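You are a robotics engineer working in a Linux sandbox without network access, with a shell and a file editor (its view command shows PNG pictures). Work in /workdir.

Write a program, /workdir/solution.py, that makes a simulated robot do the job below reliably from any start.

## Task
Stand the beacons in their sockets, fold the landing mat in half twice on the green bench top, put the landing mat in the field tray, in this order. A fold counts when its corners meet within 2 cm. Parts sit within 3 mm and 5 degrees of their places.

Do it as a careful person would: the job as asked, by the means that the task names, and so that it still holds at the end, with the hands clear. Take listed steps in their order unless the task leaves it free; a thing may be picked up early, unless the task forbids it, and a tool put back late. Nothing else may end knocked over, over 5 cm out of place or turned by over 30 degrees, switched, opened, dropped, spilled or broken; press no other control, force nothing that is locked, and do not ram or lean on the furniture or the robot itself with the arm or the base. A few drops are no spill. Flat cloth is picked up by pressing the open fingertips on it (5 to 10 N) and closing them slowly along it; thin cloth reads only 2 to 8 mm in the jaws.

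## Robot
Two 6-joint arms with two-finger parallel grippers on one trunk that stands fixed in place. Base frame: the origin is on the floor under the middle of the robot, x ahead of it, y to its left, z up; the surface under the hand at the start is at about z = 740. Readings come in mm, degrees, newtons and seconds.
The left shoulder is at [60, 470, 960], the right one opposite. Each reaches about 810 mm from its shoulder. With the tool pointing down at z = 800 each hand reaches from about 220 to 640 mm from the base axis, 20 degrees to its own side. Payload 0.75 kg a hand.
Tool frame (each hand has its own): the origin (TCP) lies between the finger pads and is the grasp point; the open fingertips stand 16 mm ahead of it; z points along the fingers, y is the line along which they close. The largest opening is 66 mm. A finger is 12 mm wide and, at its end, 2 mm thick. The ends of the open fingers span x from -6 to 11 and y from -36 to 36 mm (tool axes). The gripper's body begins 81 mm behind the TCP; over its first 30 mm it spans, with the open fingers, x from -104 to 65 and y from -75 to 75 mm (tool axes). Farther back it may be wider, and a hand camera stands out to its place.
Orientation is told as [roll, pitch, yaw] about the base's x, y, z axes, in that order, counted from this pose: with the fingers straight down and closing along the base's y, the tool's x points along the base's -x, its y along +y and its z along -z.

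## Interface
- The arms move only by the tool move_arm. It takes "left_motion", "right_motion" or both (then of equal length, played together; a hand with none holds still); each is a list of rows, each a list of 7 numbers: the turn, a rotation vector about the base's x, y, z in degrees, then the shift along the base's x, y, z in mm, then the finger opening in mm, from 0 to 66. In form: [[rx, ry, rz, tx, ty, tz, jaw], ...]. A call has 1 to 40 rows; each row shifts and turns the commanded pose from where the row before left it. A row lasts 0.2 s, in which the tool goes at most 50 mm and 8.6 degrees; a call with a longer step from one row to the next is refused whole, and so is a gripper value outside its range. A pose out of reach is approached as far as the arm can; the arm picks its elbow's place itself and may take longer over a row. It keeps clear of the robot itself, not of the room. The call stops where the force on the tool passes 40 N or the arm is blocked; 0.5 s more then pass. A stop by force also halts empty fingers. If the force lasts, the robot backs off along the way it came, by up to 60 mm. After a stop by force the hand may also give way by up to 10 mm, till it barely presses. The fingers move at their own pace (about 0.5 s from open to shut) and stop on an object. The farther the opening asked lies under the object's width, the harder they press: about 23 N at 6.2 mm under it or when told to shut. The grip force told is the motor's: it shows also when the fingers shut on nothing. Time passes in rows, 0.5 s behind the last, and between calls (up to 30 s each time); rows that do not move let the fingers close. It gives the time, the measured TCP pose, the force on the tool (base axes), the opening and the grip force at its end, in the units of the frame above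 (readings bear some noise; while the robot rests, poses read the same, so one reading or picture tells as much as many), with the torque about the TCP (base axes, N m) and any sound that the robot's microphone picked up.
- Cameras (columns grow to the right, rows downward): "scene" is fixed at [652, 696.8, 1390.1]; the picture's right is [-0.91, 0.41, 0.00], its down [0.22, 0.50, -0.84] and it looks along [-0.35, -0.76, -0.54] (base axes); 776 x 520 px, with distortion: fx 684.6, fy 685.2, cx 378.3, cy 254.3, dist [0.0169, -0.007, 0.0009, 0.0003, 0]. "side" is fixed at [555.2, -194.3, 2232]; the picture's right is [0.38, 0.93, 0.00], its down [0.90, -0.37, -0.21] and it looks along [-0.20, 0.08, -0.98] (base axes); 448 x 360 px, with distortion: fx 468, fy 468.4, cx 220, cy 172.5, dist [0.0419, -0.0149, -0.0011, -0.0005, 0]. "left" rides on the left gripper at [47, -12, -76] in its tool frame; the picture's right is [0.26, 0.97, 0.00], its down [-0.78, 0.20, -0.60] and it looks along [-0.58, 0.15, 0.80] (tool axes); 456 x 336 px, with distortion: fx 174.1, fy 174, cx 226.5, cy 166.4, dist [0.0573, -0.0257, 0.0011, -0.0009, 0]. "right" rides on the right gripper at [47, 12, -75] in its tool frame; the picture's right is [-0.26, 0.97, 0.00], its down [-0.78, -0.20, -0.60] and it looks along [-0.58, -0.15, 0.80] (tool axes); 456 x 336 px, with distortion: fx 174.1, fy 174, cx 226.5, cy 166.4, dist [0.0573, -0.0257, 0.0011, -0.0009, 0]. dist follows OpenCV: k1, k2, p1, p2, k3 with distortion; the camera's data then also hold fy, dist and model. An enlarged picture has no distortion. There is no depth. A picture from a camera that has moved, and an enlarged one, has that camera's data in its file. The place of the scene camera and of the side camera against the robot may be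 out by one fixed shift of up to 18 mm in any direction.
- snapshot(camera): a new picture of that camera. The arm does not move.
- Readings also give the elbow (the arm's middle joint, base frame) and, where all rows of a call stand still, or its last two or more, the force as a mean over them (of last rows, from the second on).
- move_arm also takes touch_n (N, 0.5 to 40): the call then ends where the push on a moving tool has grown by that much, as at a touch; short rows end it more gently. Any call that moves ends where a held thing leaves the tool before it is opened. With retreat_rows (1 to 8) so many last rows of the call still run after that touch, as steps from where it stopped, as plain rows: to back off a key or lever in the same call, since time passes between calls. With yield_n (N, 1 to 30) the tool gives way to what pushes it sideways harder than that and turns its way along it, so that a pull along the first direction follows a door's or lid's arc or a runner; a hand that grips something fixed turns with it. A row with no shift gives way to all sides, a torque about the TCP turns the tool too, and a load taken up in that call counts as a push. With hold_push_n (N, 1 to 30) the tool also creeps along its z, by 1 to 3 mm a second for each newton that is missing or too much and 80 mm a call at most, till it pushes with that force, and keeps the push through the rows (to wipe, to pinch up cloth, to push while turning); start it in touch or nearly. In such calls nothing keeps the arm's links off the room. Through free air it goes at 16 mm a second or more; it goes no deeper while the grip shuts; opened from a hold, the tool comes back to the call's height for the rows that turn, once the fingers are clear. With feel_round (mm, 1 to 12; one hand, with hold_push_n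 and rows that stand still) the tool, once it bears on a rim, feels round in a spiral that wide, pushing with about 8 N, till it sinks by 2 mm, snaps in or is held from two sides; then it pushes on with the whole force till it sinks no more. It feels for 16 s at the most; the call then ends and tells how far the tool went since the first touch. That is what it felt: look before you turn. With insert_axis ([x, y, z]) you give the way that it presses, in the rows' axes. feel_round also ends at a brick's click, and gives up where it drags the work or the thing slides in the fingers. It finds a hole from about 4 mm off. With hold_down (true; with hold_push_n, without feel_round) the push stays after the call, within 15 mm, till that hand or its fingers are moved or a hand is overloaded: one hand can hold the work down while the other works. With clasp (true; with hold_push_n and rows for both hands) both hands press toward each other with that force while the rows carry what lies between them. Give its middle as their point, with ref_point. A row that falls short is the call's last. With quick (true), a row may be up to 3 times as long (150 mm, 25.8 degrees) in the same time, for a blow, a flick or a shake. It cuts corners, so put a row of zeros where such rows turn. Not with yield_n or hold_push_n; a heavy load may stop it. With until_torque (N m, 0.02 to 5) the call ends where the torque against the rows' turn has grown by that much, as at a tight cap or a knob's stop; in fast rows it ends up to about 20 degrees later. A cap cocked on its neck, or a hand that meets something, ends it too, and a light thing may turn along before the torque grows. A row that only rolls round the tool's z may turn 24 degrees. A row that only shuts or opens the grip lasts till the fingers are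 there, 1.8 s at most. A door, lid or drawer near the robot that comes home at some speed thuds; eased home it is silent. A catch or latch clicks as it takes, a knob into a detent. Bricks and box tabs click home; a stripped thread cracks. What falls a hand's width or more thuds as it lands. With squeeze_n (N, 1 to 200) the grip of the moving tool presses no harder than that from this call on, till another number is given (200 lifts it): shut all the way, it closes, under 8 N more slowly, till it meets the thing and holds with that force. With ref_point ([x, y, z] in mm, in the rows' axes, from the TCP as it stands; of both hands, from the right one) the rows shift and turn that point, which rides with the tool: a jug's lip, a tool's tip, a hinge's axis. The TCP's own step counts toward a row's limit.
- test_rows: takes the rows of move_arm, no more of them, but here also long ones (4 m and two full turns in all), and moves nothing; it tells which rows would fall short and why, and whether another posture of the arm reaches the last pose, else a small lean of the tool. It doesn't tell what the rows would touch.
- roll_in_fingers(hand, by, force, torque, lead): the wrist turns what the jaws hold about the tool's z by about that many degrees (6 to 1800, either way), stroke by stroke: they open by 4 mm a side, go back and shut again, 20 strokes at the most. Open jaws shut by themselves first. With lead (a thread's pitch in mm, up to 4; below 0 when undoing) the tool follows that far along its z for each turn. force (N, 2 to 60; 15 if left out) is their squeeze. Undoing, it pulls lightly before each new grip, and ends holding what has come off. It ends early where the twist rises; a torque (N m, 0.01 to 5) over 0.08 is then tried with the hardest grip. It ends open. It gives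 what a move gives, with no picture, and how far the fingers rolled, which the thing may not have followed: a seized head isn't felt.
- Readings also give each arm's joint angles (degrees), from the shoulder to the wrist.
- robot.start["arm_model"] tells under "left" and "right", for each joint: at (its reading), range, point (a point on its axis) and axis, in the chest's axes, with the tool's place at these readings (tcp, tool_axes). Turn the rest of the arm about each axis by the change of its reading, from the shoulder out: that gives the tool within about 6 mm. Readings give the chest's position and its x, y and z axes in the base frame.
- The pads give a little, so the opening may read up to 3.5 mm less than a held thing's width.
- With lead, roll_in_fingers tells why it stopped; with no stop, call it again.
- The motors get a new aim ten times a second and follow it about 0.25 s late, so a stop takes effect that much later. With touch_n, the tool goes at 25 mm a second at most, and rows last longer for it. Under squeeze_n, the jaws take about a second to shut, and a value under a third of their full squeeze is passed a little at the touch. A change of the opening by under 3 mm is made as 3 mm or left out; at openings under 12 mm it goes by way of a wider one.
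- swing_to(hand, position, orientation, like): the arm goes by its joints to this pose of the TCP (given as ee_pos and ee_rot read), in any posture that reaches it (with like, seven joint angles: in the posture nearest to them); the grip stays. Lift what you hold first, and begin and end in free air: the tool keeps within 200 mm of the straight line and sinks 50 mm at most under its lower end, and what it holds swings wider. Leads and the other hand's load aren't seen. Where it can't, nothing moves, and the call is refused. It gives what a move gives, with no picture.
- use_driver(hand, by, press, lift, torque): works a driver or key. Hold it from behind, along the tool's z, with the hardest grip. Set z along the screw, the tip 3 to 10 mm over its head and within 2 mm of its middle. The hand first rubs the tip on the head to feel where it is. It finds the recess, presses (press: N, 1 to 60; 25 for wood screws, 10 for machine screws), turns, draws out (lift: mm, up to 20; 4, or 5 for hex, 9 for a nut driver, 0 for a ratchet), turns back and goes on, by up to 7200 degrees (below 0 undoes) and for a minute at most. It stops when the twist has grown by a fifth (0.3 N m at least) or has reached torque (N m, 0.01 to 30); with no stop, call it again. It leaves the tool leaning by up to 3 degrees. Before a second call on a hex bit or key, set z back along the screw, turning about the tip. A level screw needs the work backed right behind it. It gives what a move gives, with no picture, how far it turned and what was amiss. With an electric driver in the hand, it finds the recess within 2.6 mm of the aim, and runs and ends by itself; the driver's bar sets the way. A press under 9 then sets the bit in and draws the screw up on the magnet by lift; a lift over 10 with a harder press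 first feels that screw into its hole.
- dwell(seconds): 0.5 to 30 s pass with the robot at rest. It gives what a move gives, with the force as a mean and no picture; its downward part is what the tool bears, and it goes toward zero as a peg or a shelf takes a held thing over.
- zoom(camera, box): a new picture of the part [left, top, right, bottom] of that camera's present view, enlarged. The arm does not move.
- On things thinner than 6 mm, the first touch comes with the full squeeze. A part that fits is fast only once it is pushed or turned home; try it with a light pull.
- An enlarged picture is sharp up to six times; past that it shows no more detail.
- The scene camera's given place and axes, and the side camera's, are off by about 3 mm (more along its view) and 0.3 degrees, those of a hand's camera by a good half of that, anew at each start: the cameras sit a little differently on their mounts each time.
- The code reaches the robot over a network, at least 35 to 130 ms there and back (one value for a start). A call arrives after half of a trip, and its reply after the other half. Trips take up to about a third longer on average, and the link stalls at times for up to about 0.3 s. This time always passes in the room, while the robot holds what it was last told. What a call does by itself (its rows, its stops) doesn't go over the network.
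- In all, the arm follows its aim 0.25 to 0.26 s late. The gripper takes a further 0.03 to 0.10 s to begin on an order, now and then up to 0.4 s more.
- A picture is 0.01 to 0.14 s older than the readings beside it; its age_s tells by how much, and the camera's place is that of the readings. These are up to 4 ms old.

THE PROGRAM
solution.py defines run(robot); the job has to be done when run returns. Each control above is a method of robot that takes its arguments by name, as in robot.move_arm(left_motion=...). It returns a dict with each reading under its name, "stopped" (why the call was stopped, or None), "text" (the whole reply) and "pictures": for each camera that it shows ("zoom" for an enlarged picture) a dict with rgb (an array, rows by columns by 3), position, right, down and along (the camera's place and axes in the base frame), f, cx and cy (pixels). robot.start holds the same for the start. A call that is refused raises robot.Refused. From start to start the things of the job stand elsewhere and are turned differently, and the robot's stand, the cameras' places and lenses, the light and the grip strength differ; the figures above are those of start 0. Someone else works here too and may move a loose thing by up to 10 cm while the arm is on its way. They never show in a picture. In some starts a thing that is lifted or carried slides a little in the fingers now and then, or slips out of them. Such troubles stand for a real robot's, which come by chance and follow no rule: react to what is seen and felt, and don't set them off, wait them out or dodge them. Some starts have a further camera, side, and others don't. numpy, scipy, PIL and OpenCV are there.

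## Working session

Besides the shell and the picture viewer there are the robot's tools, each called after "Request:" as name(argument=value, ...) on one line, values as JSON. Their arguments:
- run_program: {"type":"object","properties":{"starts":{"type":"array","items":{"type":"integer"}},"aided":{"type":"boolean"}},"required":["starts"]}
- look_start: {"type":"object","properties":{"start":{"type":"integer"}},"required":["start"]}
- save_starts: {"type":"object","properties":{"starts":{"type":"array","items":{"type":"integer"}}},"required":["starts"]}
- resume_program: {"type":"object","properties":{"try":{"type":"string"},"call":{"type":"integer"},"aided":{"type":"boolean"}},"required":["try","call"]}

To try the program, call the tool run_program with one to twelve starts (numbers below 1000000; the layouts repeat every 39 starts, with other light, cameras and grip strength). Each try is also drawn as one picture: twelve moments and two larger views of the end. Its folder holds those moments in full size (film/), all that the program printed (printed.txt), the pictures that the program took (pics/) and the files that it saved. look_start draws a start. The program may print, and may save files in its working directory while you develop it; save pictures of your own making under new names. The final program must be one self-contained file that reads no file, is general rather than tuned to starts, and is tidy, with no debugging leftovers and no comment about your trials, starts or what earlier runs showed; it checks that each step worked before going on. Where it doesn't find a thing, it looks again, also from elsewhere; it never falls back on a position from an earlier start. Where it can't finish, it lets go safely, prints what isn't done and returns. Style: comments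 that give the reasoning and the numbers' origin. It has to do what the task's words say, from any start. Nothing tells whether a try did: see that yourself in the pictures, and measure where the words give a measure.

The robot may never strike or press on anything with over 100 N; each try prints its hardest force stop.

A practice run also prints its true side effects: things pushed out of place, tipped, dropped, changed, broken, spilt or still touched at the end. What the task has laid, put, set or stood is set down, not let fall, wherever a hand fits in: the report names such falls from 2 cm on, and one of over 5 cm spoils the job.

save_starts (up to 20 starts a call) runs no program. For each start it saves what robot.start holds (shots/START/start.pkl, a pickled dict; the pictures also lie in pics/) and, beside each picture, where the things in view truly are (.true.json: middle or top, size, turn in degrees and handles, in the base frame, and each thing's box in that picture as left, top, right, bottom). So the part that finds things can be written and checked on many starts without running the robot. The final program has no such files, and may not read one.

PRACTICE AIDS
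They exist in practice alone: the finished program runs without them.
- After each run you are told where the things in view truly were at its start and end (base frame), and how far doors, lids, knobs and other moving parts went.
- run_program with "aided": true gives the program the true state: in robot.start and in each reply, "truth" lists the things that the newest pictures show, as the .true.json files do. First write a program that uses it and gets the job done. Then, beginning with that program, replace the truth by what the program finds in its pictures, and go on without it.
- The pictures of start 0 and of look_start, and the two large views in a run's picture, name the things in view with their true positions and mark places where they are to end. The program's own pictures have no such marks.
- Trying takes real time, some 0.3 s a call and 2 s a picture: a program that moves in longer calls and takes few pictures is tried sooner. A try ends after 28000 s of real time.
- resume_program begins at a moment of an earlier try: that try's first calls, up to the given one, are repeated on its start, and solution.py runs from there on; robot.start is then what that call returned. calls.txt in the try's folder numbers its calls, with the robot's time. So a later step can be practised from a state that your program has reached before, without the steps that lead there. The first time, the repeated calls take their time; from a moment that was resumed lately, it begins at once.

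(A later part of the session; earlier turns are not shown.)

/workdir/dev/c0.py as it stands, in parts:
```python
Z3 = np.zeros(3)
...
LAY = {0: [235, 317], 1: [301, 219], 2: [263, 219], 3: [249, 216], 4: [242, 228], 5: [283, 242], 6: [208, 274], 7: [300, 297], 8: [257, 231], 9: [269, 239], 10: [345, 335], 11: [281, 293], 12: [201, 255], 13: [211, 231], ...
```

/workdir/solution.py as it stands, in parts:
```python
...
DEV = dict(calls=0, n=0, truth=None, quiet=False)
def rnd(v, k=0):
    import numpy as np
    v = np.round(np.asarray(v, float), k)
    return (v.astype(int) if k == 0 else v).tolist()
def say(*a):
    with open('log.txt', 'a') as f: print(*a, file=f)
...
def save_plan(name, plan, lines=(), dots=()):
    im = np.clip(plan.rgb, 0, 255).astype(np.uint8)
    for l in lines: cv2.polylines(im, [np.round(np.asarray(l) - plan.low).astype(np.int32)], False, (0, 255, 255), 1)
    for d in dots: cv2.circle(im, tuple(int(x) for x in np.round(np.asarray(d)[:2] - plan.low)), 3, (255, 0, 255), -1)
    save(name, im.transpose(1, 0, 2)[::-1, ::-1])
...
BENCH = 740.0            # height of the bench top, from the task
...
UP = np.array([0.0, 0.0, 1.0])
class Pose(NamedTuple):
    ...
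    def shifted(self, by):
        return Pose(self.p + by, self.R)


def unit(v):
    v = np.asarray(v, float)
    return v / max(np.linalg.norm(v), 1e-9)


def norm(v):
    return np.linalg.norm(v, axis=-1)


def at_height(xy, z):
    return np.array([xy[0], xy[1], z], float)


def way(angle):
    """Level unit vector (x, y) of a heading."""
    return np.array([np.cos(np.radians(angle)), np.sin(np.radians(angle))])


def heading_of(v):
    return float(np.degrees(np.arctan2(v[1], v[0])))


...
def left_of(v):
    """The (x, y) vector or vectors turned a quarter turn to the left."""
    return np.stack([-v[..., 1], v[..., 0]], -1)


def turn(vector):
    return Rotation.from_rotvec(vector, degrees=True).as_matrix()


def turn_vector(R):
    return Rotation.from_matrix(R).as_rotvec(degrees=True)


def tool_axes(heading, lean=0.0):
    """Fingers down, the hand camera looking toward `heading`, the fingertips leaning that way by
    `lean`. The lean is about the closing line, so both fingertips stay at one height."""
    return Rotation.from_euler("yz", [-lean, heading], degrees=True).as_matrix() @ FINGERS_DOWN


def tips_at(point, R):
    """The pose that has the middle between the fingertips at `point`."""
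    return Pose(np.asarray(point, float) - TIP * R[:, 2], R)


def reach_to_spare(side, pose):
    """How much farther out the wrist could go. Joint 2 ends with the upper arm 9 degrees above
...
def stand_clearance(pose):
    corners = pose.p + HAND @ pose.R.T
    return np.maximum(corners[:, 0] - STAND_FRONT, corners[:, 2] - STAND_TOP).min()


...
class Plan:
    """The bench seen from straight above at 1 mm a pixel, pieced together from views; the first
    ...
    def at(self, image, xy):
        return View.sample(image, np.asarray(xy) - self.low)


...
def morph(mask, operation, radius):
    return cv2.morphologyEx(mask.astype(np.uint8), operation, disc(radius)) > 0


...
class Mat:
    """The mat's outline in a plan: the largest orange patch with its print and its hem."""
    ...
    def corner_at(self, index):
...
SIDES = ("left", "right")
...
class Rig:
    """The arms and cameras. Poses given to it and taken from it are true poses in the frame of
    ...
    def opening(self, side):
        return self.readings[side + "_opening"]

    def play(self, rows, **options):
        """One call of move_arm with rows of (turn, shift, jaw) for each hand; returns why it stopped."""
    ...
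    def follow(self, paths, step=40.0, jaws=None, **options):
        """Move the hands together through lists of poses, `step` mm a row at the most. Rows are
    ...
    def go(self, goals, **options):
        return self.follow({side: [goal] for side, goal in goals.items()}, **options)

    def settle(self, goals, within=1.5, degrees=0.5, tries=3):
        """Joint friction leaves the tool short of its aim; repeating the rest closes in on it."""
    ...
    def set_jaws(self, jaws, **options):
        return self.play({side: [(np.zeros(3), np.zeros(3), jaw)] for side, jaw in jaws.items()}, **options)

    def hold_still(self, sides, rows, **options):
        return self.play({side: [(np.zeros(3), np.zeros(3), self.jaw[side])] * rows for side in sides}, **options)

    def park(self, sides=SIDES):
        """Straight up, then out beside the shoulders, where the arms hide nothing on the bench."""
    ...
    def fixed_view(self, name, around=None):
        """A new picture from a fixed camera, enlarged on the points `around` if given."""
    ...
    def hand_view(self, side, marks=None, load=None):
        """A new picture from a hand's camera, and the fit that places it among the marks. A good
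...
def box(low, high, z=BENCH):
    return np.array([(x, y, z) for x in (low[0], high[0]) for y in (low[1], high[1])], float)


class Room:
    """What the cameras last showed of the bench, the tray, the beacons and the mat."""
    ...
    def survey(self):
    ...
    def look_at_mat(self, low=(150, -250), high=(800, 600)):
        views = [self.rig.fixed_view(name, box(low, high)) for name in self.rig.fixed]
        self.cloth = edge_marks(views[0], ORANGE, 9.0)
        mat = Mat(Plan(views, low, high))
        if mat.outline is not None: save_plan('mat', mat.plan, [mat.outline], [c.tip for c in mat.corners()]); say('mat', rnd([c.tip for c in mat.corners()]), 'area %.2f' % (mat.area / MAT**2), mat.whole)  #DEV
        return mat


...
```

```bash
cd /workdir && cat src/35_room.py src/40_beacons.py dev/c0.py dev/e7.py build.py; ls runs/013_start4 runs/013_start4/pics; cat runs/013_start4/log.txt
```

```text
# ---------------------------------------------------------------- what lies where

def box(low, high, z=BENCH):
    return np.array([(x, y, z) for x in (low[0], high[0]) for y in (low[1], high[1])], float)


class Room:
    """What the cameras last showed of the bench, the tray, the beacons and the mat."""

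    def __init__(self, rig):
        self.rig = rig
        self.main = next(iter(rig.fixed))
        self.bench = self.cloth = np.zeros((0, 7))
        self.tray, self.beacons = None, []

    @property
    def marks(self):
        return np.vstack([self.bench, self.cloth] + ([self.tray.marks()] if self.tray else []))

    def survey(self):
        rig = self.rig
        rig.park()
        whole = rig.fixed_view(self.main)
        self.bench = bench_marks(whole)
        self.cloth = edge_marks(whole, ORANGE, 9.0)
        for name in rig.fixed:
            if name != self.main:
                other = rig.fixed_view(name)
                rig.fixed_fits[name] = locate(other, self.marks, other.eye, (0.5, 15.0), (20, 12, 8, 5, 4))
                other.correct(turn(rig.fixed_fits[name].turn), rig.fixed_fits[name].shift, other.eye)  #DEV
                log_fit(rig, name, other, self.marks, rig.fixed_fits[name])  #DEV
        self.look_at_kit()

    def look_at_kit(self):
        low, high = (170, -800), (720, 50)
        view = self.rig.fixed_view(self.main, box(low, high))
        self.tray = find_tray([view], low, high) or self.tray
        self.beacons = [foot if (fitted := fit_dome(view, foot, 0.5)) is None else fitted for foot in find_domes(view)]
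        say('kit', self.tray, rnd(self.beacons))  #DEV

    def look_at_mat(self, low=(150, -250), high=(800, 600)):
        views = [self.rig.fixed_view(name, box(low, high)) for name in self.rig.fixed]
        self.cloth = edge_marks(views[0], ORANGE, 9.0)
        mat = Mat(Plan(views, low, high))
        if mat.outline is not None: save_plan('mat', mat.plan, [mat.outline], [c.tip for c in mat.corners()]); say('mat', rnd([c.tip for c in mat.corners()]), 'area %.2f' % (mat.area / MAT**2), mat.whole)  #DEV
        return mat


# ---------------------------------------------------------------- step 1: the beacons

GRIP_HEIGHT = 37.0     # TCP above the foot: the fingertips end 6 mm above a socket's rim
BEACON_JAWS = 58.0     # 11 mm to spare each side, yet clear of a neighbour 70 mm away
CARRY_FOOT = BENCH + BEACON_HEIGHT + 25     # a carried beacon clears the standing ones


class Beacons:
    """Takes the beacons to their sockets with the right hand, which alone reaches the tray."""

    def __init__(self, rig, room):
        self.rig, self.room = rig, room
        self.grip = np.zeros(3)     # the held beacon's foot in tool axes

    def seated(self, socket):
        return any(norm(foot[:2] - socket[:2]) < 10 for foot in self.room.beacons)

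    def loose(self):
        return [foot for foot in self.room.beacons
                if all(norm(foot[:2] - socket[:2]) >= 10 for socket in self.room.tray.sockets)]

    def run(self):
        rig, room = self.rig, self.room
        for _ in range(8):
            free = [socket for socket in room.tray.sockets if not self.seated(socket)]
            if not free:
                return
            foot = min(self.loose(), key=lambda p: norm(p - SHOULDER["right"]))
            lean = self.take(foot)
            self.seat(free[0], lean)

    def grasp_for(self, foot, others):
        """The most upright grasp within reach whose fingers keep clear of the other things."""
        def cost(heading, lean):
            pose = Pose(foot + GRIP_HEIGHT * UP, tool_axes(heading, lean))
            fingers = foot[:2] + np.outer([-42, -32, 32, 42], left_of(way(heading)))
            gap = min([norm(fingers - other[:2]).min() - BEACON_RADIUS for other in others] + [30.0])
            return (2 * abs(lean) + 0.1 * abs(heading) + 3 * (30 - gap) + 50 * self.room.tray.covers(fingers, 4).any()
                    + 1e3 * (reach_to_spare("right", pose) < 20) + 1e3 * (stand_clearance(pose) < 12))
        return min(itertools.product(range(-60, 91, 15), range(-15, 61, 5)), key=lambda c: cost(*c))

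    def take(self, foot):
        rig, room = self.rig, self.room
        others = [other for other in room.beacons if other is not foot]
        # Come down in stages and look at each: the beacon may be moved while the hand is on its way.
        heights, stage = (130.0, 50.0, 0.0), 0
        for _ in range(12):
            if stage == 0:
                heading, lean = self.grasp_for(foot, others)
                say('TAKE', rnd(foot), heading, lean)  #DEV
            goal = Pose(foot + (GRIP_HEIGHT + heights[stage]) * UP, tool_axes(heading, lean))
            rig.go({"right": goal}, step=(48.0, 30.0, 15.0)[stage], jaws={"right": BEACON_JAWS})
            if stage:
                rig.settle({"right": goal}, within=(3.0, 2.0)[stage - 1], degrees=1.0, tries=2)
            view, fit = rig.hand_view("right", room.marks)
            seen = min(find_domes(view), key=lambda p: norm(p - foot), default=foot)
            before, foot = foot, fit_dome(view, seen, 3.0)
            off = rig.pose("right").R.T @ (foot + GRIP_HEIGHT * UP - rig.pose("right").p)
            if norm(foot - before) > (25, 10, 10)[stage]:
                rig.go({"right": rig.pose("right").shifted((heights[1] - min(heights[stage], heights[1])) * UP)})
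                stage = 0
            elif stage < 2:
                stage += 1
            elif (np.abs(off) < [2.5, 4, 3]).all():
                break
        rig.play({"right": [(np.zeros(3), np.zeros(3), jaw) for jaw in (48, 42, 37, 25)]})
        pose = rig.pose("right")
        self.grip = pose.R.T @ (foot - pose.p)
        room.beacons = others
        rig.go({"right": pose.shifted((CARRY_FOOT - BENCH) * UP)}, step=25.0)
        return lean

    def held_foot(self):
        pose = self.rig.pose("right")
        return pose.p + pose.R @ self.grip

    def look_at_load(self):
        view, fit = self.rig.hand_view("right", self.room.marks, self.held_foot() + BEACON)
        foot = fit_dome(view, self.held_foot(), 3.0)
        pose = self.rig.pose("right")
        self.grip = pose.R.T @ (foot - pose.p)
        say('  grip', rnd(self.grip, 1))  #DEV
        return foot

    def seat(self, socket, lean):
        rig = self.rig
        R = tool_axes(0, lean)
        over = lambda z: Pose(at_height(socket, z) - R @ self.grip, R)
        say('SEAT', rnd(socket, 1))  #DEV
        rig.go({"right": over(CARRY_FOOT)}, step=40.0)
        self.look_at_load()
        rig.go({"right": over(SOCKET_TOP + 20)}, step=25.0)
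        rig.go({"right": over(SOCKET_TOP + 7)})
        for _ in range(4):
            if norm((self.look_at_load() - socket)[:2]) < 0.9:
                break
            rig.settle({"right": over(self.held_foot()[2])}, within=0.7, degrees=1.0, tries=3)
        rig.hold_still(["right"], 12, hold_push_n=6, insert_axis=[0, 0, -1])
        foot = self.look_at_load()
        if foot[2] > TRAY_FLOOR + 7:
            rig.hold_still(["right"], 12, hold_push_n=8, insert_axis=[0, 0, -1], feel_round=4)
            say(rig.readings["text"][:600])  #DEV
            foot = self.look_at_load()
        rig.play({"right": [(np.zeros(3), np.zeros(3), jaw) for jaw in (40, BEACON_JAWS)]})
        rig.go({"right": rig.pose("right").shifted(75 * UP)}, step=25.0)
        self.room.beacons.append(socket)
Z3 = np.zeros(3)
def which(robot):
    import json
    t = robot.start['truth']; t = t['things'] if isinstance(t, dict) else t
    c = np.array([m for m in t if m['name'] == 'landing mat'][0]['own_corners'])[0, :2]
    return min(LAY, key=lambda k: norm(c - LAY[k]))
def corner_near(view, guess):
    mat = Mat(Plan([view], guess.tip - 110, guess.tip + 110))
    if mat.outline is None: return guess
    near = norm(mat.outline - guess.tip) < 60
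    if not near.any(): return guess
    c = mat.corner_at(int(np.where(near, -mat.outline @ guess.inward, -1e9).argmax()))
    save_plan('corner', mat.plan, [mat.outline, [c.tip + 40 * c.port, c.tip, c.tip + 40 * c.starboard]], [guess.tip])
    say('  corner', rnd(c.tip), 'was', rnd(guess.tip), 'angle', rnd(np.degrees(np.arccos(c.port @ c.starboard))))
    return c
def grasp(side, c, kind, op, depth):
    k = 1 if side == 'left' else -1; hi = heading_of(c.inward)
    if kind == 'P1': point, h0 = c.tip + depth * c.inward, hi
    else:
        held, sid = way(hi - 45 * k), way(hi + 45 * k)
        point, h0 = c.tip + 15 * held + (op / 2 + depth) * sid, hi - 45 * k
    point = at_height(point, BENCH + 1)
    def cost(lean):
        pose = tips_at(point, tool_axes(h0, lean))
        return abs(lean) + 1e3 * (reach_to_spare(side, pose) < 15) + 1e2 * (stand_clearance(pose) < 5)
    lean = min(range(-20, 41, 5), key=cost)
    return tips_at(point, tool_axes(h0, lean))
def pinch(rig, room, corners, kind, op, depth, push):
    sides = list(corners); goals = lambda: {s: grasp(s, corners[s], kind, op, depth) for s in sides}
    up = lambda h: {s: g.shifted(h * UP) for s, g in goals().items()}
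    rig.go(up(85), step=48.0, jaws=dict.fromkeys(sides, op))
    for s in sides: corners[s] = corner_near(rig.hand_view(s, room.marks)[0], corners[s])
    rig.go(up(35)); rig.go(up(17))
    for s in sides: rig.hand_view(s, room.marks)
    rig.settle(up(12), within=2.5, degrees=0.4, tries=3)
    rig.hold_still(sides, 7, hold_push_n=push, insert_axis=[0, 0, -1], hold_down=True)
    for s in sides: rig.hand_view(s)
    rig.play({s: [(Z3, Z3, o) for o in list(np.linspace(op, 12, int(op / 9) + 1)[1:]) + [0]] for s in sides}, hold_push_n=push, insert_axis=[0, 0, -1])
    weak = [s for s in sides if rig.readings[s + '_finger_force'] < 12]
    if weak: rig.play({s: [(Z3, Z3, 3.5), (Z3, Z3, 0)] for s in weak})
    rig.go({s: rig.pose(s).shifted(35 * UP) for s in sides}, step=12.0)
    for s in sides: rig.hand_view(s)
    say('PINCH', kind, op, depth, push, {s: rig.opening(s) for s in sides})
    return [s for s in sides if rig.opening(s) < 0.9]
def shots(rig, names=None):
    for n in names or rig.fixed: rig.fixed_view(n, np.vstack([box((170, -200), (620, 300)), box((250, -150), (400, 250), 1000)]))
LAY = {0: [235, 317], 1: [301, 219], 2: [263, 219], 3: [249, 216], 4: [242, 228], 5: [283, 242], 6: [208, 274], 7: [300, 297], 8: [257, 231], 9: [269, 239], 10: [345, 335], 11: [281, 293], 12: [201, 255], 13: [211, 231], 14: [307, 235], 15: [272, 247], 16: [251, 296], 17: [324, 262], 18: [315, 384], 19: [282, 221], 20: [311, 267], 21: [257, 369], 22: [222, 349], 23: [212, 223], 24: [341, 282], 25: [266, 253], 26: [334, 302], 27: [250, 227], 28: [202, 240], 29: [334, 375], 30: [252, 274], 31: [259, 214], 32: [218, 221], 33: [268, 329], 34: [344, 340], 35: [261, 271], 36: [222, 293], 37: [350, 337], 38: [238, 198]}
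V = {5: ('P2', 48, 7, 7), 11: ('P2', 36, 7, 7), 14: ('P2', 48, 7, 11), 19: ('P2', 60, 7, 7), 20: ('P1', 48, 42, 7), 18: ('P1', 36, 34, 7), 34: ('P1', 60, 48, 11), 4: ('P2', 40, -5, 7)}
def run(robot):
    kind, op, depth, push = V[which(robot)]
    rig = Rig(robot); room = Room(rig); room.survey(); mat = room.look_at_mat()
    cs = sorted(mat.corners(), key=lambda c: c.tip[0])[:2]; cs.sort(key=lambda c: -c.tip[1])
    corners = dict(zip(SIDES, cs)); todo = SIDES
    for attempt in range(3):
        some = {s: corners[s] for s in todo}
        todo = pinch(rig, room, some, kind, op, depth, push); corners.update(some)
        room.cloth = room.cloth[:0]
        if not todo: break
    print([l for l in open('log.txt') if 'PINCH' in l])
    if todo: return
    if kind == 'P1': half, L, h0 = 180 - (depth + op / 2) / 2**0.5 + 3, 360 - depth / 2**0.5, -45
    else: half, L, h0 = 164, 360 - op - depth, -90
    yc, xf = 50, 235
    def both(x, h, half=half, hd=h0, lean=0): return {s: tips_at([x, yc + k * half, BENCH + h], tool_axes(hd * k, lean)) for s, k in zip(SIDES, (1, -1))}
    def path(pts, **kw): rig.follow({s: [both(*p)[s] for p in pts] for s in SIDES}, **kw)
    rig.go({s: rig.pose(s).shifted([30, 0, 130]) for s in SIDES}, step=30)
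    path([(280, L + 35, half - 15)], step=35)
    path([(260, L + 30)], step=15); rig.hold_still(SIDES, 6); say('HANG base'); shots(rig)
    for hd, lean in ((h0 - 35, 0), (h0 + 35, 0), (h0, 25)):
        path([(260, L + 30, half, hd, lean)]); rig.hold_still(SIDES, 4); say('HANG', hd, lean); shots(rig, ['side'])
    path([(xf, L + 25)])
    path([(xf + 40, L - 10), (xf + 210, L - 165), (xf + 270, 110)], step=25); say('LAID'); shots(rig)
    path([(xf + 335, 90, half, h0, 15)], step=25); say('DRAGGED'); shots(rig)
#!/usr/bin/env python3
"""build.py [final] [extra files]: joins src/ into solution.py"""
import sys, glob, re
final = 'final' in sys.argv
extra = [a for a in sys.argv[1:] if a.endswith('.py')]
out = ''
for f in sorted(glob.glob('/workdir/src/*.py')):
    if final and '_dev' in f: continue
    out += open(f).read()
for f in extra: out += '\n\n' + open(f).read()
if final: out = ''.join(l for l in out.splitlines(True) if '#DEV' not in l)
dest = '/workdir/dev/lib.py' if 'lib' in sys.argv else '/workdir/solution.py'
open(dest, 'w').write(out); compile(out, dest, 'exec'); print(dest, len(out.splitlines()), 'lines')
runs/013_start4:
calls.txt
d001_fit_scene.png
d002_mat.png
d003_fit_left.png
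d004_corner.png
d005_fit_right.png
d006_corner.png
d007_fit_left.png
d008_fit_right.png
film
film.png
log.txt
pics
printed.txt
solution.py

runs/013_start4/pics:
000_left.json
000_left.png
000_right.json
000_right.png
000_scene.json
000_scene.png
000_side.json
000_side.png
002_side.json
002_side.png
003_scene.json
003_scene.png
004_zoom.json
004_zoom.png
005_zoom.json
005_zoom.png
006_zoom.json
006_zoom.png
008_left.json
008_left.png
009_right.json
009_right.png
013_left.json
013_left.png
014_right.json
014_right.png
020_left.json
020_left.png
021_right.json
021_right.png
026_left.json
026_left.png
027_right.json
027_right.png
033_zoom.json
033_zoom.png
034_zoom.json
034_zoom.png
038_zoom.json
038_zoom.png
041_zoom.json
041_zoom.png
045_zoom.json
045_zoom.png
049_zoom.json
049_zoom.png
050_zoom.json
050_zoom.png
052_zoom.json
052_zoom.png
053_zoom.json
053_zoom.png
 1 t=4 l [261.3,597.2,1053.8] [-1.9,0.7,-0.2] F[-1,0,-6] o65.9 g0 | r [262.5,-596.7,1047.6] [1.1,0.6,-0.0] F[0,1,-5] o65.9 g0   
  TRUE mat [[242, 228, 740], [289, -107, 751], [562, 111, 741], [599, 272, 740]] top 775.0 open 0.82
  fit d1 scene [0.2,0.2,0.2] [-2,-1,-2] sd[0.3,0.3,0.2,6,6,4] 331/397
kit Tray(origin=array([ 270.66666667, -501.        ]), ahead=array([ 0.99997654, -0.00684915])) [[469, -209, 740], [276, -221, 740], [377, -231, 740]]
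mat [[623, 38], [596, 267], [243, 224], [290, -113]] area 0.82 True
 7 t=8 l [257.6,220.1,844.6] [-0.0,-0.8,-82.1] F[-3,5,1] o40.0 g0 | r [298.4,-104.1,842.3] [-0.1,-0.9,105.0] F[-3,-7,1] o40.0 g0   
  fit d3 left [-1.0,1.9,-2.9] [-1,-1,3] sd[0.2,0.4,0.2,1,1,2] 177/265
  corner [242, 221] was [243, 224] angle 94
  fit d5 right [-1.4,1.8,1.0] [3,-21,5] sd[0.2,0.6,0.2,1,1,2] 165/211
  corner [287, -114] was [290, -113] angle 83
 10 t=9 l [258.4,206.8,796.8] [-0.1,0.3,-79.2] F[-4,6,3] o40.0 g0 | r [295.0,-93.4,792.5] [0.5,0.4,106.2] F[-3,-7,2] o40.0 g0   
 11 t=10 l [261.3,203.1,776.4] [0.3,-0.6,-79.1] F[0,-3,4] o40.0 g0 | r [298.0,-89.7,776.9] [-0.8,-0.8,105.8] F[1,2,3] o40.0 g0   
  fit d7 left [0.7,-0.3,0.5] [1,2,-1] sd[0.5,0.8,0.3,1,1,2] 109/205
  fit d8 right [-0.4,-0.4,-0.0] [1,0,-1] sd[0.3,0.7,0.3,1,1,2] 106/152
 14 t=11 l [261.2,209.6,769.3] [0.4,-0.0,-78.7] F[1,-2,2] o40.0 g0 | r [297.5,-95.7,769.3] [-0.6,0.2,105.4] F[0,2,3] o40.0 g0   
 15 t=12 l [259.5,210.1,768.1] [-0.1,-0.1,-78.7] F[2,-1,2] o40.0 g0 | r [295.4,-98.2,766.8] [0.6,0.4,105.6] F[-4,-5,2] o40.0 g0   
 16 t=12 r [296.0,-97.2,767.7] [0.6,0.2,105.7] F[-3,-7,1] o40.0 g0   
 17 t=14 l [260.0,209.7,759.6] [0.0,-0.4,-78.5] F[-3,3,15] o39.6 g0 | r [298.4,-93.8,761.1] [-0.0,-0.3,105.7] F[-5,-6,12] o39.6 g0 hold_push_n hold_down  
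  TRUE mat [[243, 227, 740], [295, -105, 750], [554, 112, 741], [599, 273, 740]] top 774.0 open 0.82
 20 t=22 l [260.6,209.7,760.0] [-0.3,-0.2,-78.7] F[-2,3,10] o1.8 g6 | r [301.7,-92.8,761.0] [-0.5,-0.6,105.6] F[1,0,10] o1.8 g6 hold_push_n  
 21 t=24 l [260.3,209.6,760.0] [-0.3,-0.2,-78.7] F[1,-2,11] o1.4 g33 | r [301.7,-92.7,761.3] [-0.5,-0.6,105.6] F[1,3,0] o1.4 g33   
 22 t=26 l [256.4,215.1,781.7] [-0.9,1.4,-78.6] F[4,-2,-6] o1.4 g33 | r [297.0,-100.6,773.3] [1.3,1.2,105.6] F[3,5,-5] o1.4 g33   
  TRUE mat [[253, 234, 765], [301, -101, 773], [623, -71, 740], [576, 285, 740]] top 774.0 open 0.97
  TRUE mat [[253, 235, 765], [300, -101, 773], [623, -71, 740], [576, 284, 740]] top 774.0 open 0.97
PINCH P2 40 -5 7 {'left': 1.4, 'right': 1.4}
 25 t=27 l [283.8,214.0,908.3] [-1.2,1.9,-78.9] F[0,0,-5] o1.4 g34 | r [327.7,-96.0,901.0] [1.7,1.5,105.6] F[0,1,-4] o1.4 g33   
 26 t=29 l [287.8,195.8,1125.6] [0.4,-1.6,-89.0] F[-5,6,-6] o1.4 g33 | r [285.7,-96.1,1130.8] [-1.8,-0.6,90.2] F[-4,-9,-5] o1.4 g33   
 27 t=30 l [260.9,209.7,1107.3] [-0.5,0.7,-90.6] F[5,-6,5] o1.4 g34 | r [261.4,-110.6,1103.7] [0.0,1.1,89.9] F[5,11,5] o1.4 g33   
 28 t=32 l [260.4,210.1,1106.6] [-0.6,0.7,-90.6] F[5,-6,3] o1.4 g32 | r [260.9,-111.1,1103.2] [0.0,1.1,89.9] F[5,8,5] o1.4 g32   
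HANG base
  TRUE mat [[257, 226, 1090], [260, -111, 1102], [292, -108, 756], [244, 233, 760]] top 1104.0 open 0.1
  TRUE mat [[257, 226, 1090], [260, -111, 1102], [290, -109, 756], [244, 233, 760]] top 1104.0 open 0.1
 31 t=34 l [259.6,213.9,1110.7] [-0.2,-1.4,-125.1] F[4,-8,5] o1.4 g33 | r [257.8,-112.6,1107.3] [2.5,-1.8,124.4] F[0,2,-4] o1.4 g33   
 32 t=35 l [259.6,214.3,1111.0] [-0.3,-1.6,-125.0] F[4,-5,2] o1.4 g33 | r [257.7,-112.6,1108.3] [2.4,-1.8,124.4] F[0,2,-5] o1.4 g33   
HANG -125 0
  TRUE mat [[264, 226, 1094], [266, -111, 1106], [294, -102, 761], [235, 235, 766]] top 1107.0 open 0.08
 34 t=38 l [256.9,217.9,1116.8] [1.5,1.4,-56.1] F[-4,6,-6] o1.4 g33 | r [258.6,-118.3,1125.4] [-4.4,0.8,55.9] F[-3,-9,-7] o1.4 g34   
 35 t=39 l [256.9,217.7,1117.0] [1.5,1.4,-55.8] F[-2,3,-3] o1.4 g33 | r [258.6,-118.2,1125.6] [-4.4,0.8,55.8] F[-3,-8,-6] o1.4 g33   
HANG -55 0
  TRUE mat [[245, 231, 1101], [250, -115, 1124], [295, -113, 783], [255, 218, 775]] top 1124.0 open 0.07
 37 t=41 l [262.4,219.3,1104.4] [-2.9,-24.4,-87.6] F[5,-5,4] o1.4 g33 | r [262.1,-116.9,1099.8] [3.2,-23.7,87.8] F[5,8,5] o1.4 g33   
 38 t=42 l [262.3,219.3,1104.3] [-3.0,-24.5,-87.6] F[4,-4,4] o1.4 g33 | r [261.9,-117.1,1099.8] [3.3,-23.9,87.8] F[5,8,4] o1.4 g33   
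HANG -90 25
  TRUE mat [[260, 225, 1086], [260, -116, 1090], [284, -92, 755], [263, 248, 778]] top 1105.0 open 0.1
 40 t=44 l [233.0,217.0,1110.7] [1.4,-1.6,-91.4] F[-4,6,-5] o1.4 g33 | r [234.0,-119.1,1115.9] [-0.5,-2.0,91.2] F[-3,-9,-5] o1.4 g33   
 41 t=48 l [500.3,211.4,865.4] [-0.4,0.8,-90.5] F[-10,6,0] o1.4 g33 | r [502.1,-115.6,863.9] [0.3,0.5,90.3] F[-11,-10,-1] o1.4 g32   
LAID
  TRUE mat [[500, 228, 849], [500, -114, 863], [216, -121, 741], [214, 226, 740]] top 863.0 open 0.82
  TRUE mat [[500, 228, 849], [500, -114, 863], [211, -121, 741], [215, 225, 740]] top 863.0 open 0.82
 44 t=49 l [569.4,222.1,843.1] [-1.1,-14.9,-89.2] F[-12,5,1] o1.4 g33 | r [571.5,-116.8,839.9] [0.7,-14.6,89.2] F[-14,-9,0] o1.4 g33   
DRAGGED
  TRUE mat [[571, 233, 825], [565, -117, 828], [256, -114, 740], [266, 234, 740]] top 837.0 open 0.85
  TRUE mat [[572, 233, 825], [567, -116, 833], [257, -114, 740], [267, 235, 740]] top 838.0 open 0.86
```

```bash
cd /workdir && cat dev/m.py && P=runs/013_start4/pics && python3 dev/m.py view/a.png 3 600 $P/005_zoom.png $P/006_zoom.png $P/026_left.png $P/033_zoom.png $P/034_zoom.png $P/027_right.png $P/050_zoom.png $P/052_zoom.png $P/053_zoom.png
```

```text
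#!/usr/bin/env python3
"""m.py out.png ncols width files..."""
import sys, cv2, numpy as np, os
out,nc,w=sys.argv[1],int(sys.argv[2]),int(sys.argv[3]); fs=sys.argv[4:]
ims=[]
for f in fs:
    im=cv2.imread(f); h=int(im.shape[0]*w/im.shape[1]); im=cv2.resize(im,(w,h),interpolation=cv2.INTER_AREA if w<im.shape[1] else cv2.INTER_CUBIC)
    lab=os.path.basename(f)[:-4]
    if len(set(os.path.dirname(x) for x in fs))>1: lab=f.split('/')[-3 if '/pics/' in f or '/film/' in f else -2]+' '+lab
    cv2.putText(im,lab,(3,14),0,0.45,(0,255,255),1); ims.append(im)
H=max(i.shape[0] for i in ims)
ims=[np.pad(i,((0,H-i.shape[0]),(0,0),(0,0))) for i in ims]
while len(ims)%nc: ims.append(np.zeros_like(ims[0]))
cv2.imwrite(out,np.vstack([np.hstack(ims[r:r+nc]) for r in range(0,len(ims),nc)]))
```

View /workdir/view/a.png

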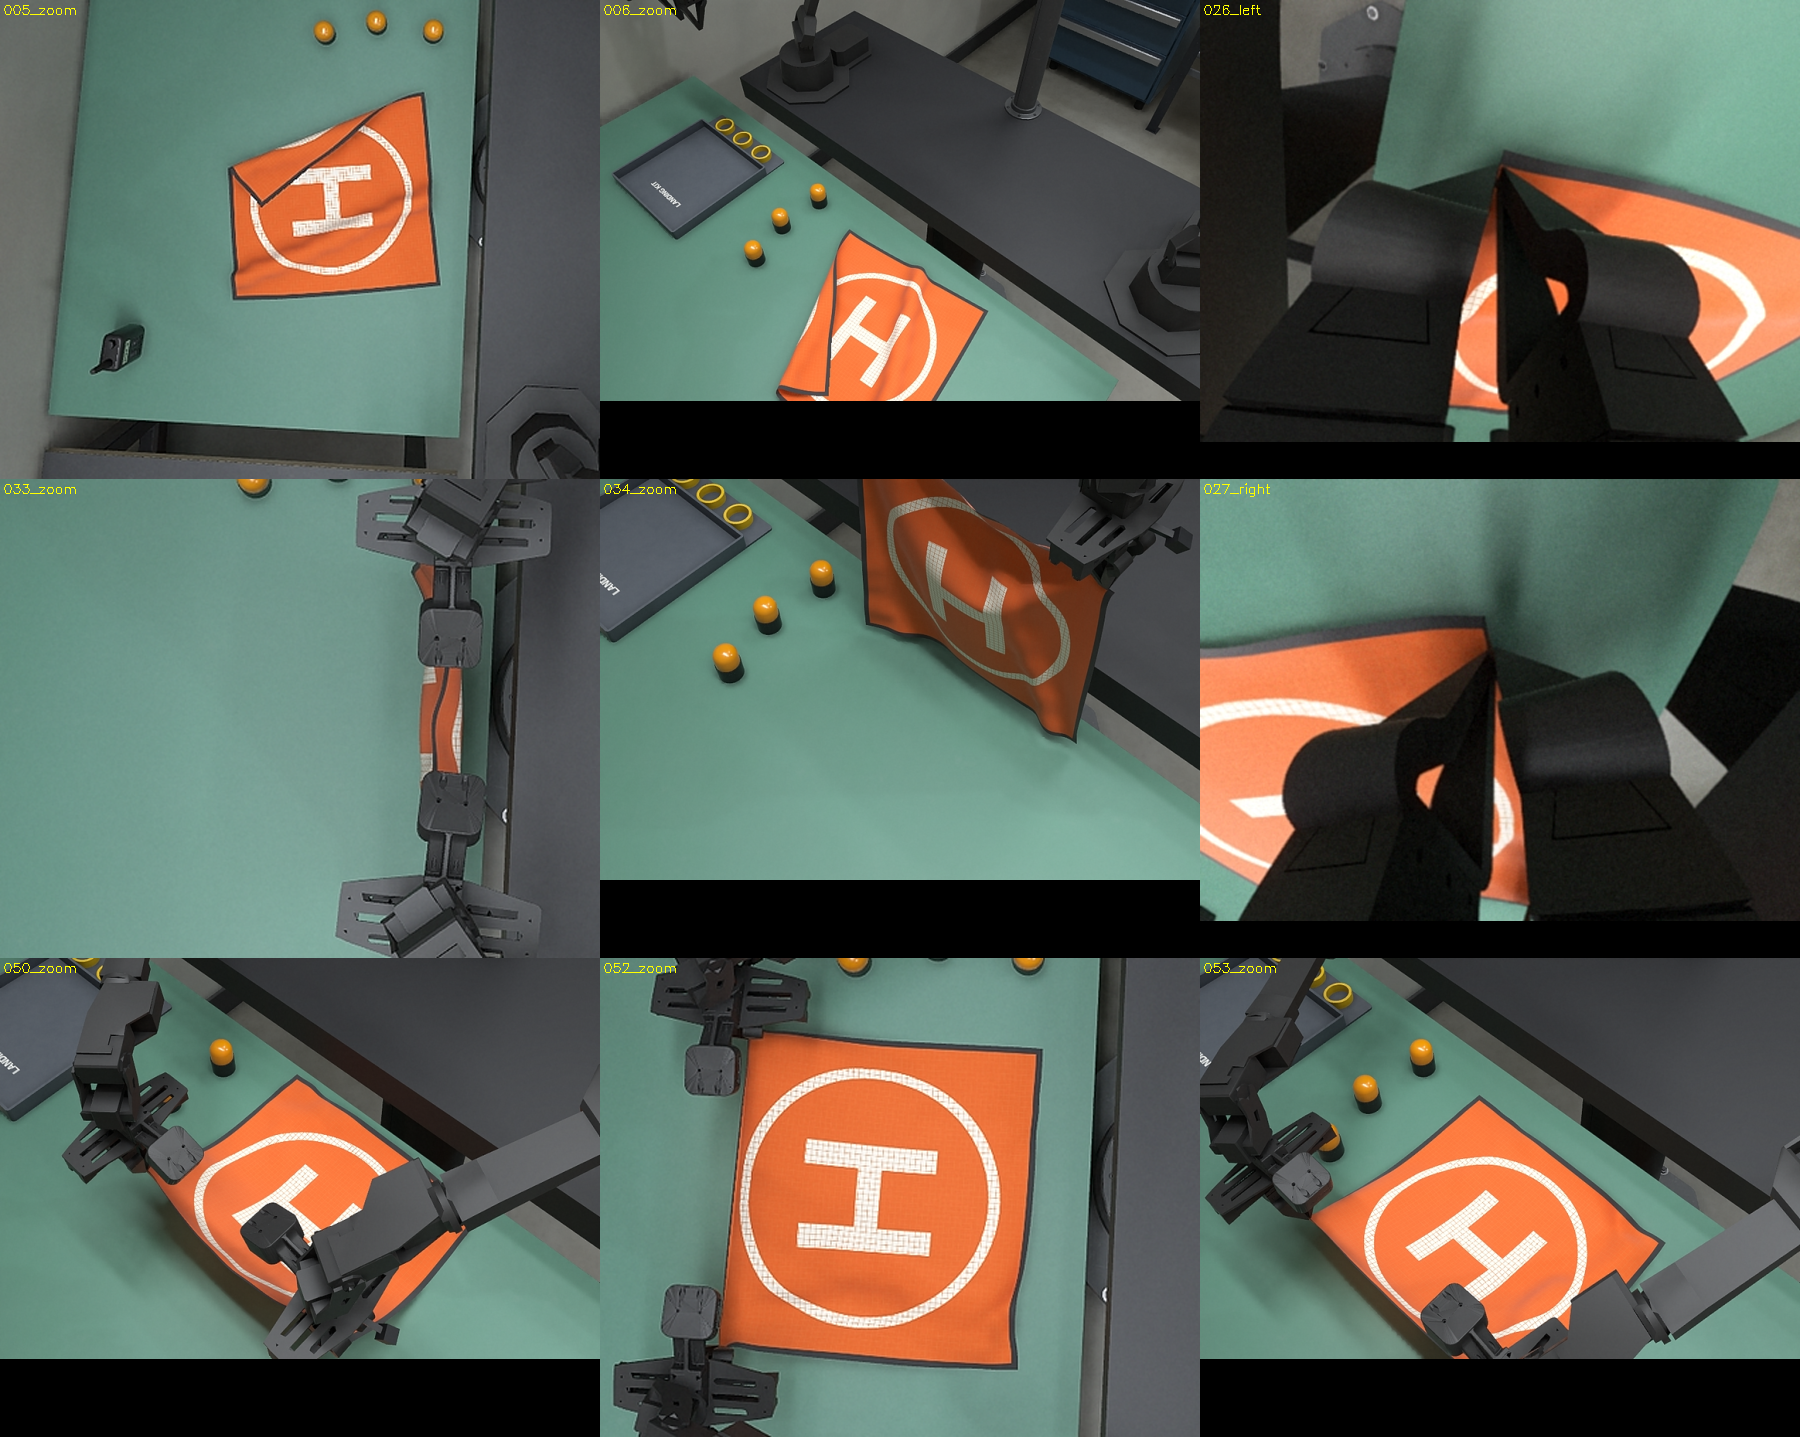

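```bash
cd /workdir
python3 - <<'E'
import re
s=open('/workdir/dev/c0.py').read()
lay=re.search(r'LAY = .*',s).group(0)
open('/workdir/dev/c1.py','w').write('''Z3 = np.zeros(3)
DOWN = dict(insert_axis=[0, 0, -1])
'''+lay+'''
def which(robot):
    t = robot.start['truth']; t = t['things'] if isinstance(t, dict) else t
    c = np.array([m for m in t if m['name'] == 'landing mat'][0]['own_corners'])[0, :2]
    return min(LAY, key=lambda k: norm(c - LAY[k]))
def tell(*a): say(*a); print(*a)
def true_mat(): return np.array(DEV['mat'])
class Hold(NamedTuple):
    point: np.ndarray
    inward: np.ndarray
    heading: float
def corner_near(view, guess):
    mat = Mat(Plan([view], guess.tip - 110, guess.tip + 110))
    if mat.outline is None: return guess
    near = norm(mat.outline - guess.tip) < 60
    if not near.any(): return guess
    c = mat.corner_at(int(np.where(near, -mat.outline @ guess.inward, -1e9).argmax()))
    save_plan('corner', mat.plan, [mat.outline, [c.tip + 40 * c.port, c.tip, c.tip + 40 * c.starboard]], [guess.tip])
    say('  corner', rnd(c.tip), 'was', rnd(guess.tip), 'angle', rnd(np.degrees(np.arccos(c.port @ c.starboard))))
    return c
def corner_hold(side, c, inset=15):
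    k = 1 if side == 'left' else -1; hi = heading_of(c.inward)
    return Hold(c.tip + inset * way(hi - 45 * k), way(hi + 45 * k), hi - 45 * k)
def edge_near(view, hold):
    plan = Plan([view], hold.point - 110, hold.point + 110); mat = Mat(plan)
    if mat.outline is None: return hold
    d = mat.outline - hold.point
    ok = (np.abs(d @ left_of(hold.inward)) < 14) & (np.abs(d @ hold.inward) < 25) & (plan.at(morph(plan.known, cv2.MORPH_ERODE, 3), mat.outline) > 0.5)
    save_plan('edge', plan, [mat.outline], [hold.point])
    if ok.sum() < 8: return hold
    off = np.median(d[ok] @ hold.inward); say('  edge off %.1f' % off)
    return hold._replace(point=hold.point + off * hold.inward)
def best_lean(side, point, heading, leans=range(-15, 46, 5), tilt=np.eye(3)):
    def cost(lean):
        pose = tips_at(point, tilt @ tool_axes(heading, lean))
        return abs(lean) + 20 * max(0, 18 - reach_to_spare(side, pose))
    return min(leans, key=cost)
def pinch_pose(side, hold, op, outside=5):
    point = at_height(hold.point + (op / 2 - outside) * hold.inward, BENCH + 1)
    return tips_at(point, tool_axes(hold.heading, best_lean(side, point, hold.heading)))
def pinch(rig, room, holds, refine, op=40, push=10, scoop=0.0, outside=5, hover=True):
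    sides = list(holds)
    up = lambda h: {s: pinch_pose(s, holds[s], op, outside).shifted(h * UP) for s in sides}
    rig.go(up(85), step=48.0, jaws=dict.fromkeys(sides, op))
    for s in sides: holds[s] = refine(s, rig.hand_view(s, room.marks)[0])
    rig.go(up(35)); rig.go(up(17))
    for s in sides: rig.hand_view(s, room.marks)
    rig.settle(up(12), within=2.5, degrees=0.4, tries=3)
    rig.hold_still(sides, 8, hold_push_n=push, hold_down=True, **DOWN)
    for s in sides: rig.hand_view(s)
    steps = list(np.linspace(op, 12, int(op / 9) + 1)[1:]) + [0]; d = -np.diff([op] + steps)
    rig.play({s: [(Z3, at_height(holds[s].inward * scoop * dd / 2, 0), o) for o, dd in zip(steps, d)] for s in sides}, hold_push_n=push, **DOWN)
    weak = [s for s in sides if rig.readings[s + '_finger_force'] < 12]
    if weak: rig.play({s: [(Z3, Z3, 3.5), (Z3, Z3, 0)] for s in weak})
    rig.go({s: rig.pose(s).shifted(35 * UP) for s in sides}, step=12.0)
    for s in sides: rig.hand_view(s)
    tell('PINCH', op, push, scoop, {s: rig.opening(s) for s in sides})
    return [s for s in sides if rig.opening(s) < 0.9]
def predrag(rig, room, side, hold):
    pose = pinch_pose(side, hold, 40); need = 12 - stand_clearance(pose)
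    if need < 4: return False
    pose = pose.shifted(at_height(hold.inward * (need + 25), 0))
    rig.go({side: pose.shifted(85 * UP)}, step=48.0, jaws={side: 40}); rig.hand_view(side, room.marks)
    rig.go({side: pose.shifted(35 * UP)}); rig.go({side: pose.shifted(14 * UP)})
    rig.hold_still([side], 8, hold_push_n=6, **DOWN)
    rig.go({side: rig.pose(side).shifted(np.array([need + 20, 0, 0]))}, step=10.0, hold_push_n=6, **DOWN)
    rig.go({side: rig.pose(side).shifted(85 * UP)}, step=30.0)
    tell('PREDRAG', side, rnd(need))
    return True
def shots(rig, names=None, low=(200, -200), high=(620, 340)):
    return [rig.fixed_view(n, np.vstack([box(low, high)])) for n in names or rig.fixed]
def near_corners(mat):
    cs = sorted(mat.corners(), key=lambda c: c.tip[0])[:2]; cs.sort(key=lambda c: -c.tip[1])
    return dict(zip(SIDES, cs))
''')
E
cat > dev/e8.py <<'E'
# start: (tilt1, wipe1, scoop1, op1, scoop2, tilt2, wipe2)
V = {5: (0, 0, 0, 40, 0, 0, 0), 11: (0, 25, 0, 40, 1, 0, 25), 14: (28, 0, 0, 40, 1, 30, 0), 19: (0, 0, 1, 40, 1, 0, 0), 20: (0, 25, 1, 40, 0, 30, 0), 18: (28, 0, 1, 40, 0, 30, 0),
     34: (0, 0, 0, 30, 1, 30, 25), 4: (28, 0, 0, 30, 0, 0, 25), 0: (0, 0, 1, 30, 1, 30, 0), 2: (0, 0, 0, 40, 0, 30, 0), 12: (0, 0, 1, 40, 1, 30, 0), 13: (0, 0, 0, 40, 1, 0, 0)}
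def run(robot):
    tilt1, wipe1, scoop1, op1, scoop2, tilt2, wipe2 = V[which(robot)]
    tell('V', V[which(robot)])
    rig = Rig(robot); room = Room(rig); room.survey()
    corners = near_corners(room.look_at_mat())
    for s in SIDES:
        if predrag(rig, room, s, corner_hold(s, corners[s])):
            rig.park(); corners = near_corners(room.look_at_mat())
    def refine(s, view):
        corners[s] = corner_near(view, corners[s]); return corner_hold(s, corners[s])
    todo = SIDES
    for attempt in range(3):
        todo = pinch(rig, room, {s: corner_hold(s, corners[s]) for s in todo}, refine, op1, 10, scoop1)
        room.cloth = room.cloth[:0]
        if not todo: break
    if todo: return
    say('rel', [rnd(true_mat()[i] - rig.tips(s)) for i, s in enumerate(SIDES)])
    yc, half, L = 85, 164, 340
    xf = 265 if tilt1 else 240
    def both(x, h, half=half):
        pts = {s: np.array([x, yc + k * half, BENCH + h]) for s, k in zip(SIDES, (1, -1))}
        return {s: tips_at(pts[s], tool_axes(-90 * k, best_lean(s, pts[s], -90 * k, range(0, 41, 5)))) for s, k in zip(SIDES, (1, -1))}
    def path(pts, **kw): rig.follow({s: [both(*p)[s] for p in pts] for s in SIDES}, **kw)
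    rig.go({s: rig.pose(s).shifted([30, 0, 130]) for s in SIDES}, step=30)
    path([(290, L + 25, half - 12)], step=35)
    path([(xf, L + 15)], step=15); rig.hold_still(SIDES, 4); say('HANG'); shots(rig, ['scene'])
    path([(xf + 40, L - 30), (xf + 210, L - 185), (xf + 305, 125)], step=25); say('LAID')
    mat = room.look_at_mat(); low = near_corners(mat)
    tell('LAID true', rnd(true_mat()), 'seen', rnd([c.tip for c in low.values()]), 'tips', rnd([rig.tips(s) for s in SIDES]))
    room.cloth = room.cloth[room.cloth[:, 0] < max(c.tip[0] for c in low.values()) + 90]
    along = unit(low['left'].tip - low['right'].tip); back = -left_of(along); mid = (low['left'].tip + low['right'].tip) / 2
    def over(d, h, tilt=0):
        out = {}
        for s, k in zip(SIDES, (1, -1)):
            p = at_height(low[s].tip + (mid - low[s].tip) @ along * along + k * half * along + (d + 15) * back, BENCH + h); T = turn(-tilt * at_height(along, 0)); hd = heading_of(-k * along)
            out[s] = tips_at(p, T @ tool_axes(hd, best_lean(s, p, hd, range(0, 41, 5), T)))
        return out
    def path2(pts, **kw): rig.follow({s: [over(*p)[s] for p in pts] for s in SIDES}, **kw)
    path2([(200, 145), (115, 140), (40, 60, tilt1)], step=25)
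    for s in SIDES: rig.hand_view(s, room.marks)
    path2([(10, 25, tilt1)], step=15); rig.settle(over(0, 9, tilt1), within=2.5, degrees=2)
    for s in SIDES: rig.hand_view(s)
    tips = np.array([rig.tips(s) for s in SIDES]); tell('BEFORE', rnd(true_mat()), 'tips', rnd(tips))
    rig.set_jaws(dict.fromkeys(SIDES, 22))
    for s in SIDES: rig.hand_view(s)
    if wipe1: rig.go({s: rig.pose(s).shifted(at_height(-wipe1 * back, 0)) for s in SIDES}, step=8)
    rig.go({s: rig.pose(s).shifted(-70 * rig.pose(s).R[:, 2] * [1, 0, 1]) for s in SIDES}, step=20)
    rig.park(); mat = room.look_at_mat(); shots(rig, None, (230, -130), (500, 300)); t = true_mat()
    tell('FOLD1', rnd(t), 'err', rnd(t[0] - t[3]), rnd(t[1] - t[2]), 'rel tips', rnd(t[:2] - tips))
    # fold 2
    cs = sorted([c.tip for c in mat.corners()], key=lambda p: p[1]); a, b = sorted(cs[:2], key=lambda p: p[0]), sorted(cs[2:], key=lambda p: p[0])
    inward = left_of(unit(a[1] - a[0])); hold = Hold((a[0] + a[1]) / 2, inward, heading_of(inward) - 90); s = 'left'
    holds = {s: hold}
    for attempt in range(2):
        if not pinch(rig, room, holds, lambda s, view: edge_near(view, holds[s]), 44, 10, scoop2): break
    else: return
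    goal = (b[0] + b[1]) / 2; back = -left_of(unit(b[1] - b[0])); start = rig.tips(s)[:2]; R0 = rig.pose(s).R
    goal = goal + 17 * back; D = norm(goal - start); Rz = turn([0, 0, heading_of(-back) - heading_of(inward)])
    def pose(f, h, tilt=0): return tips_at(at_height(start + f * (goal - start), BENCH + h), turn(tilt * at_height(-left_of(back), 0)) @ turn(f * turn_vector(Rz)) @ R0)
    rig.follow({s: [pose(0.15, 65), pose(0.4, 135)]}, step=25); shots(rig, ['scene']); say('MID', rnd(true_mat()))
    rig.follow({s: [pose(0.63, 135), pose(1 - 40 / D, 60, tilt2)]}, step=25); shots(rig, ['scene'])
    room.cloth = room.cloth[(room.cloth[:, :2] - goal) @ back < 60]
    rig.hand_view(s, room.marks)
    rig.follow({s: [pose(1 - 10 / D, 28, tilt2)]}, step=15); rig.settle({s: pose(1, 12, tilt2)}, within=2.5, degrees=2); shots(rig, ['scene'])
    tell('BEFORE2', rnd(true_mat()), 'tips', rnd(rig.tips(s)))
    rig.set_jaws({s: 24})
    if wipe2: rig.go({s: rig.pose(s).shifted(at_height(-wipe2 * back, 0))}, step=8)
    rig.go({s: rig.pose(s).shifted(-70 * rig.pose(s).R[:, 2])}, step=20)
    rig.park(); shots(rig, None, (230, 30), (500, 300)); t = true_mat()
    tell('FOLD2', rnd(t), 'max', rnd(max(norm(p - q) for p in t for q in t)))
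E
cat dev/c1.py dev/e8.py > /tmp/x.py; ./build.py /tmp/x.py
python3 - <<'E'
import sys; sys.path.insert(0,'/workdir'); 
exec(open('/workdir/solution.py').read())
along=np.array([0,1.]); T=turn(-28*at_height(along,0)); print('fingers dir fold1', (T@tool_axes(-90))[:,2])
back=np.array([0,-1.]); print('fold2', (turn(30*at_height(-left_of(back),0))@tool_axes(0))[:,2])
E
```

```text
/workdir/solution.py 1083 lines
fingers dir fold1 [ 0.46947156  0.         -0.88294759]
fold2 [ 0.        -0.5       -0.8660254]
```

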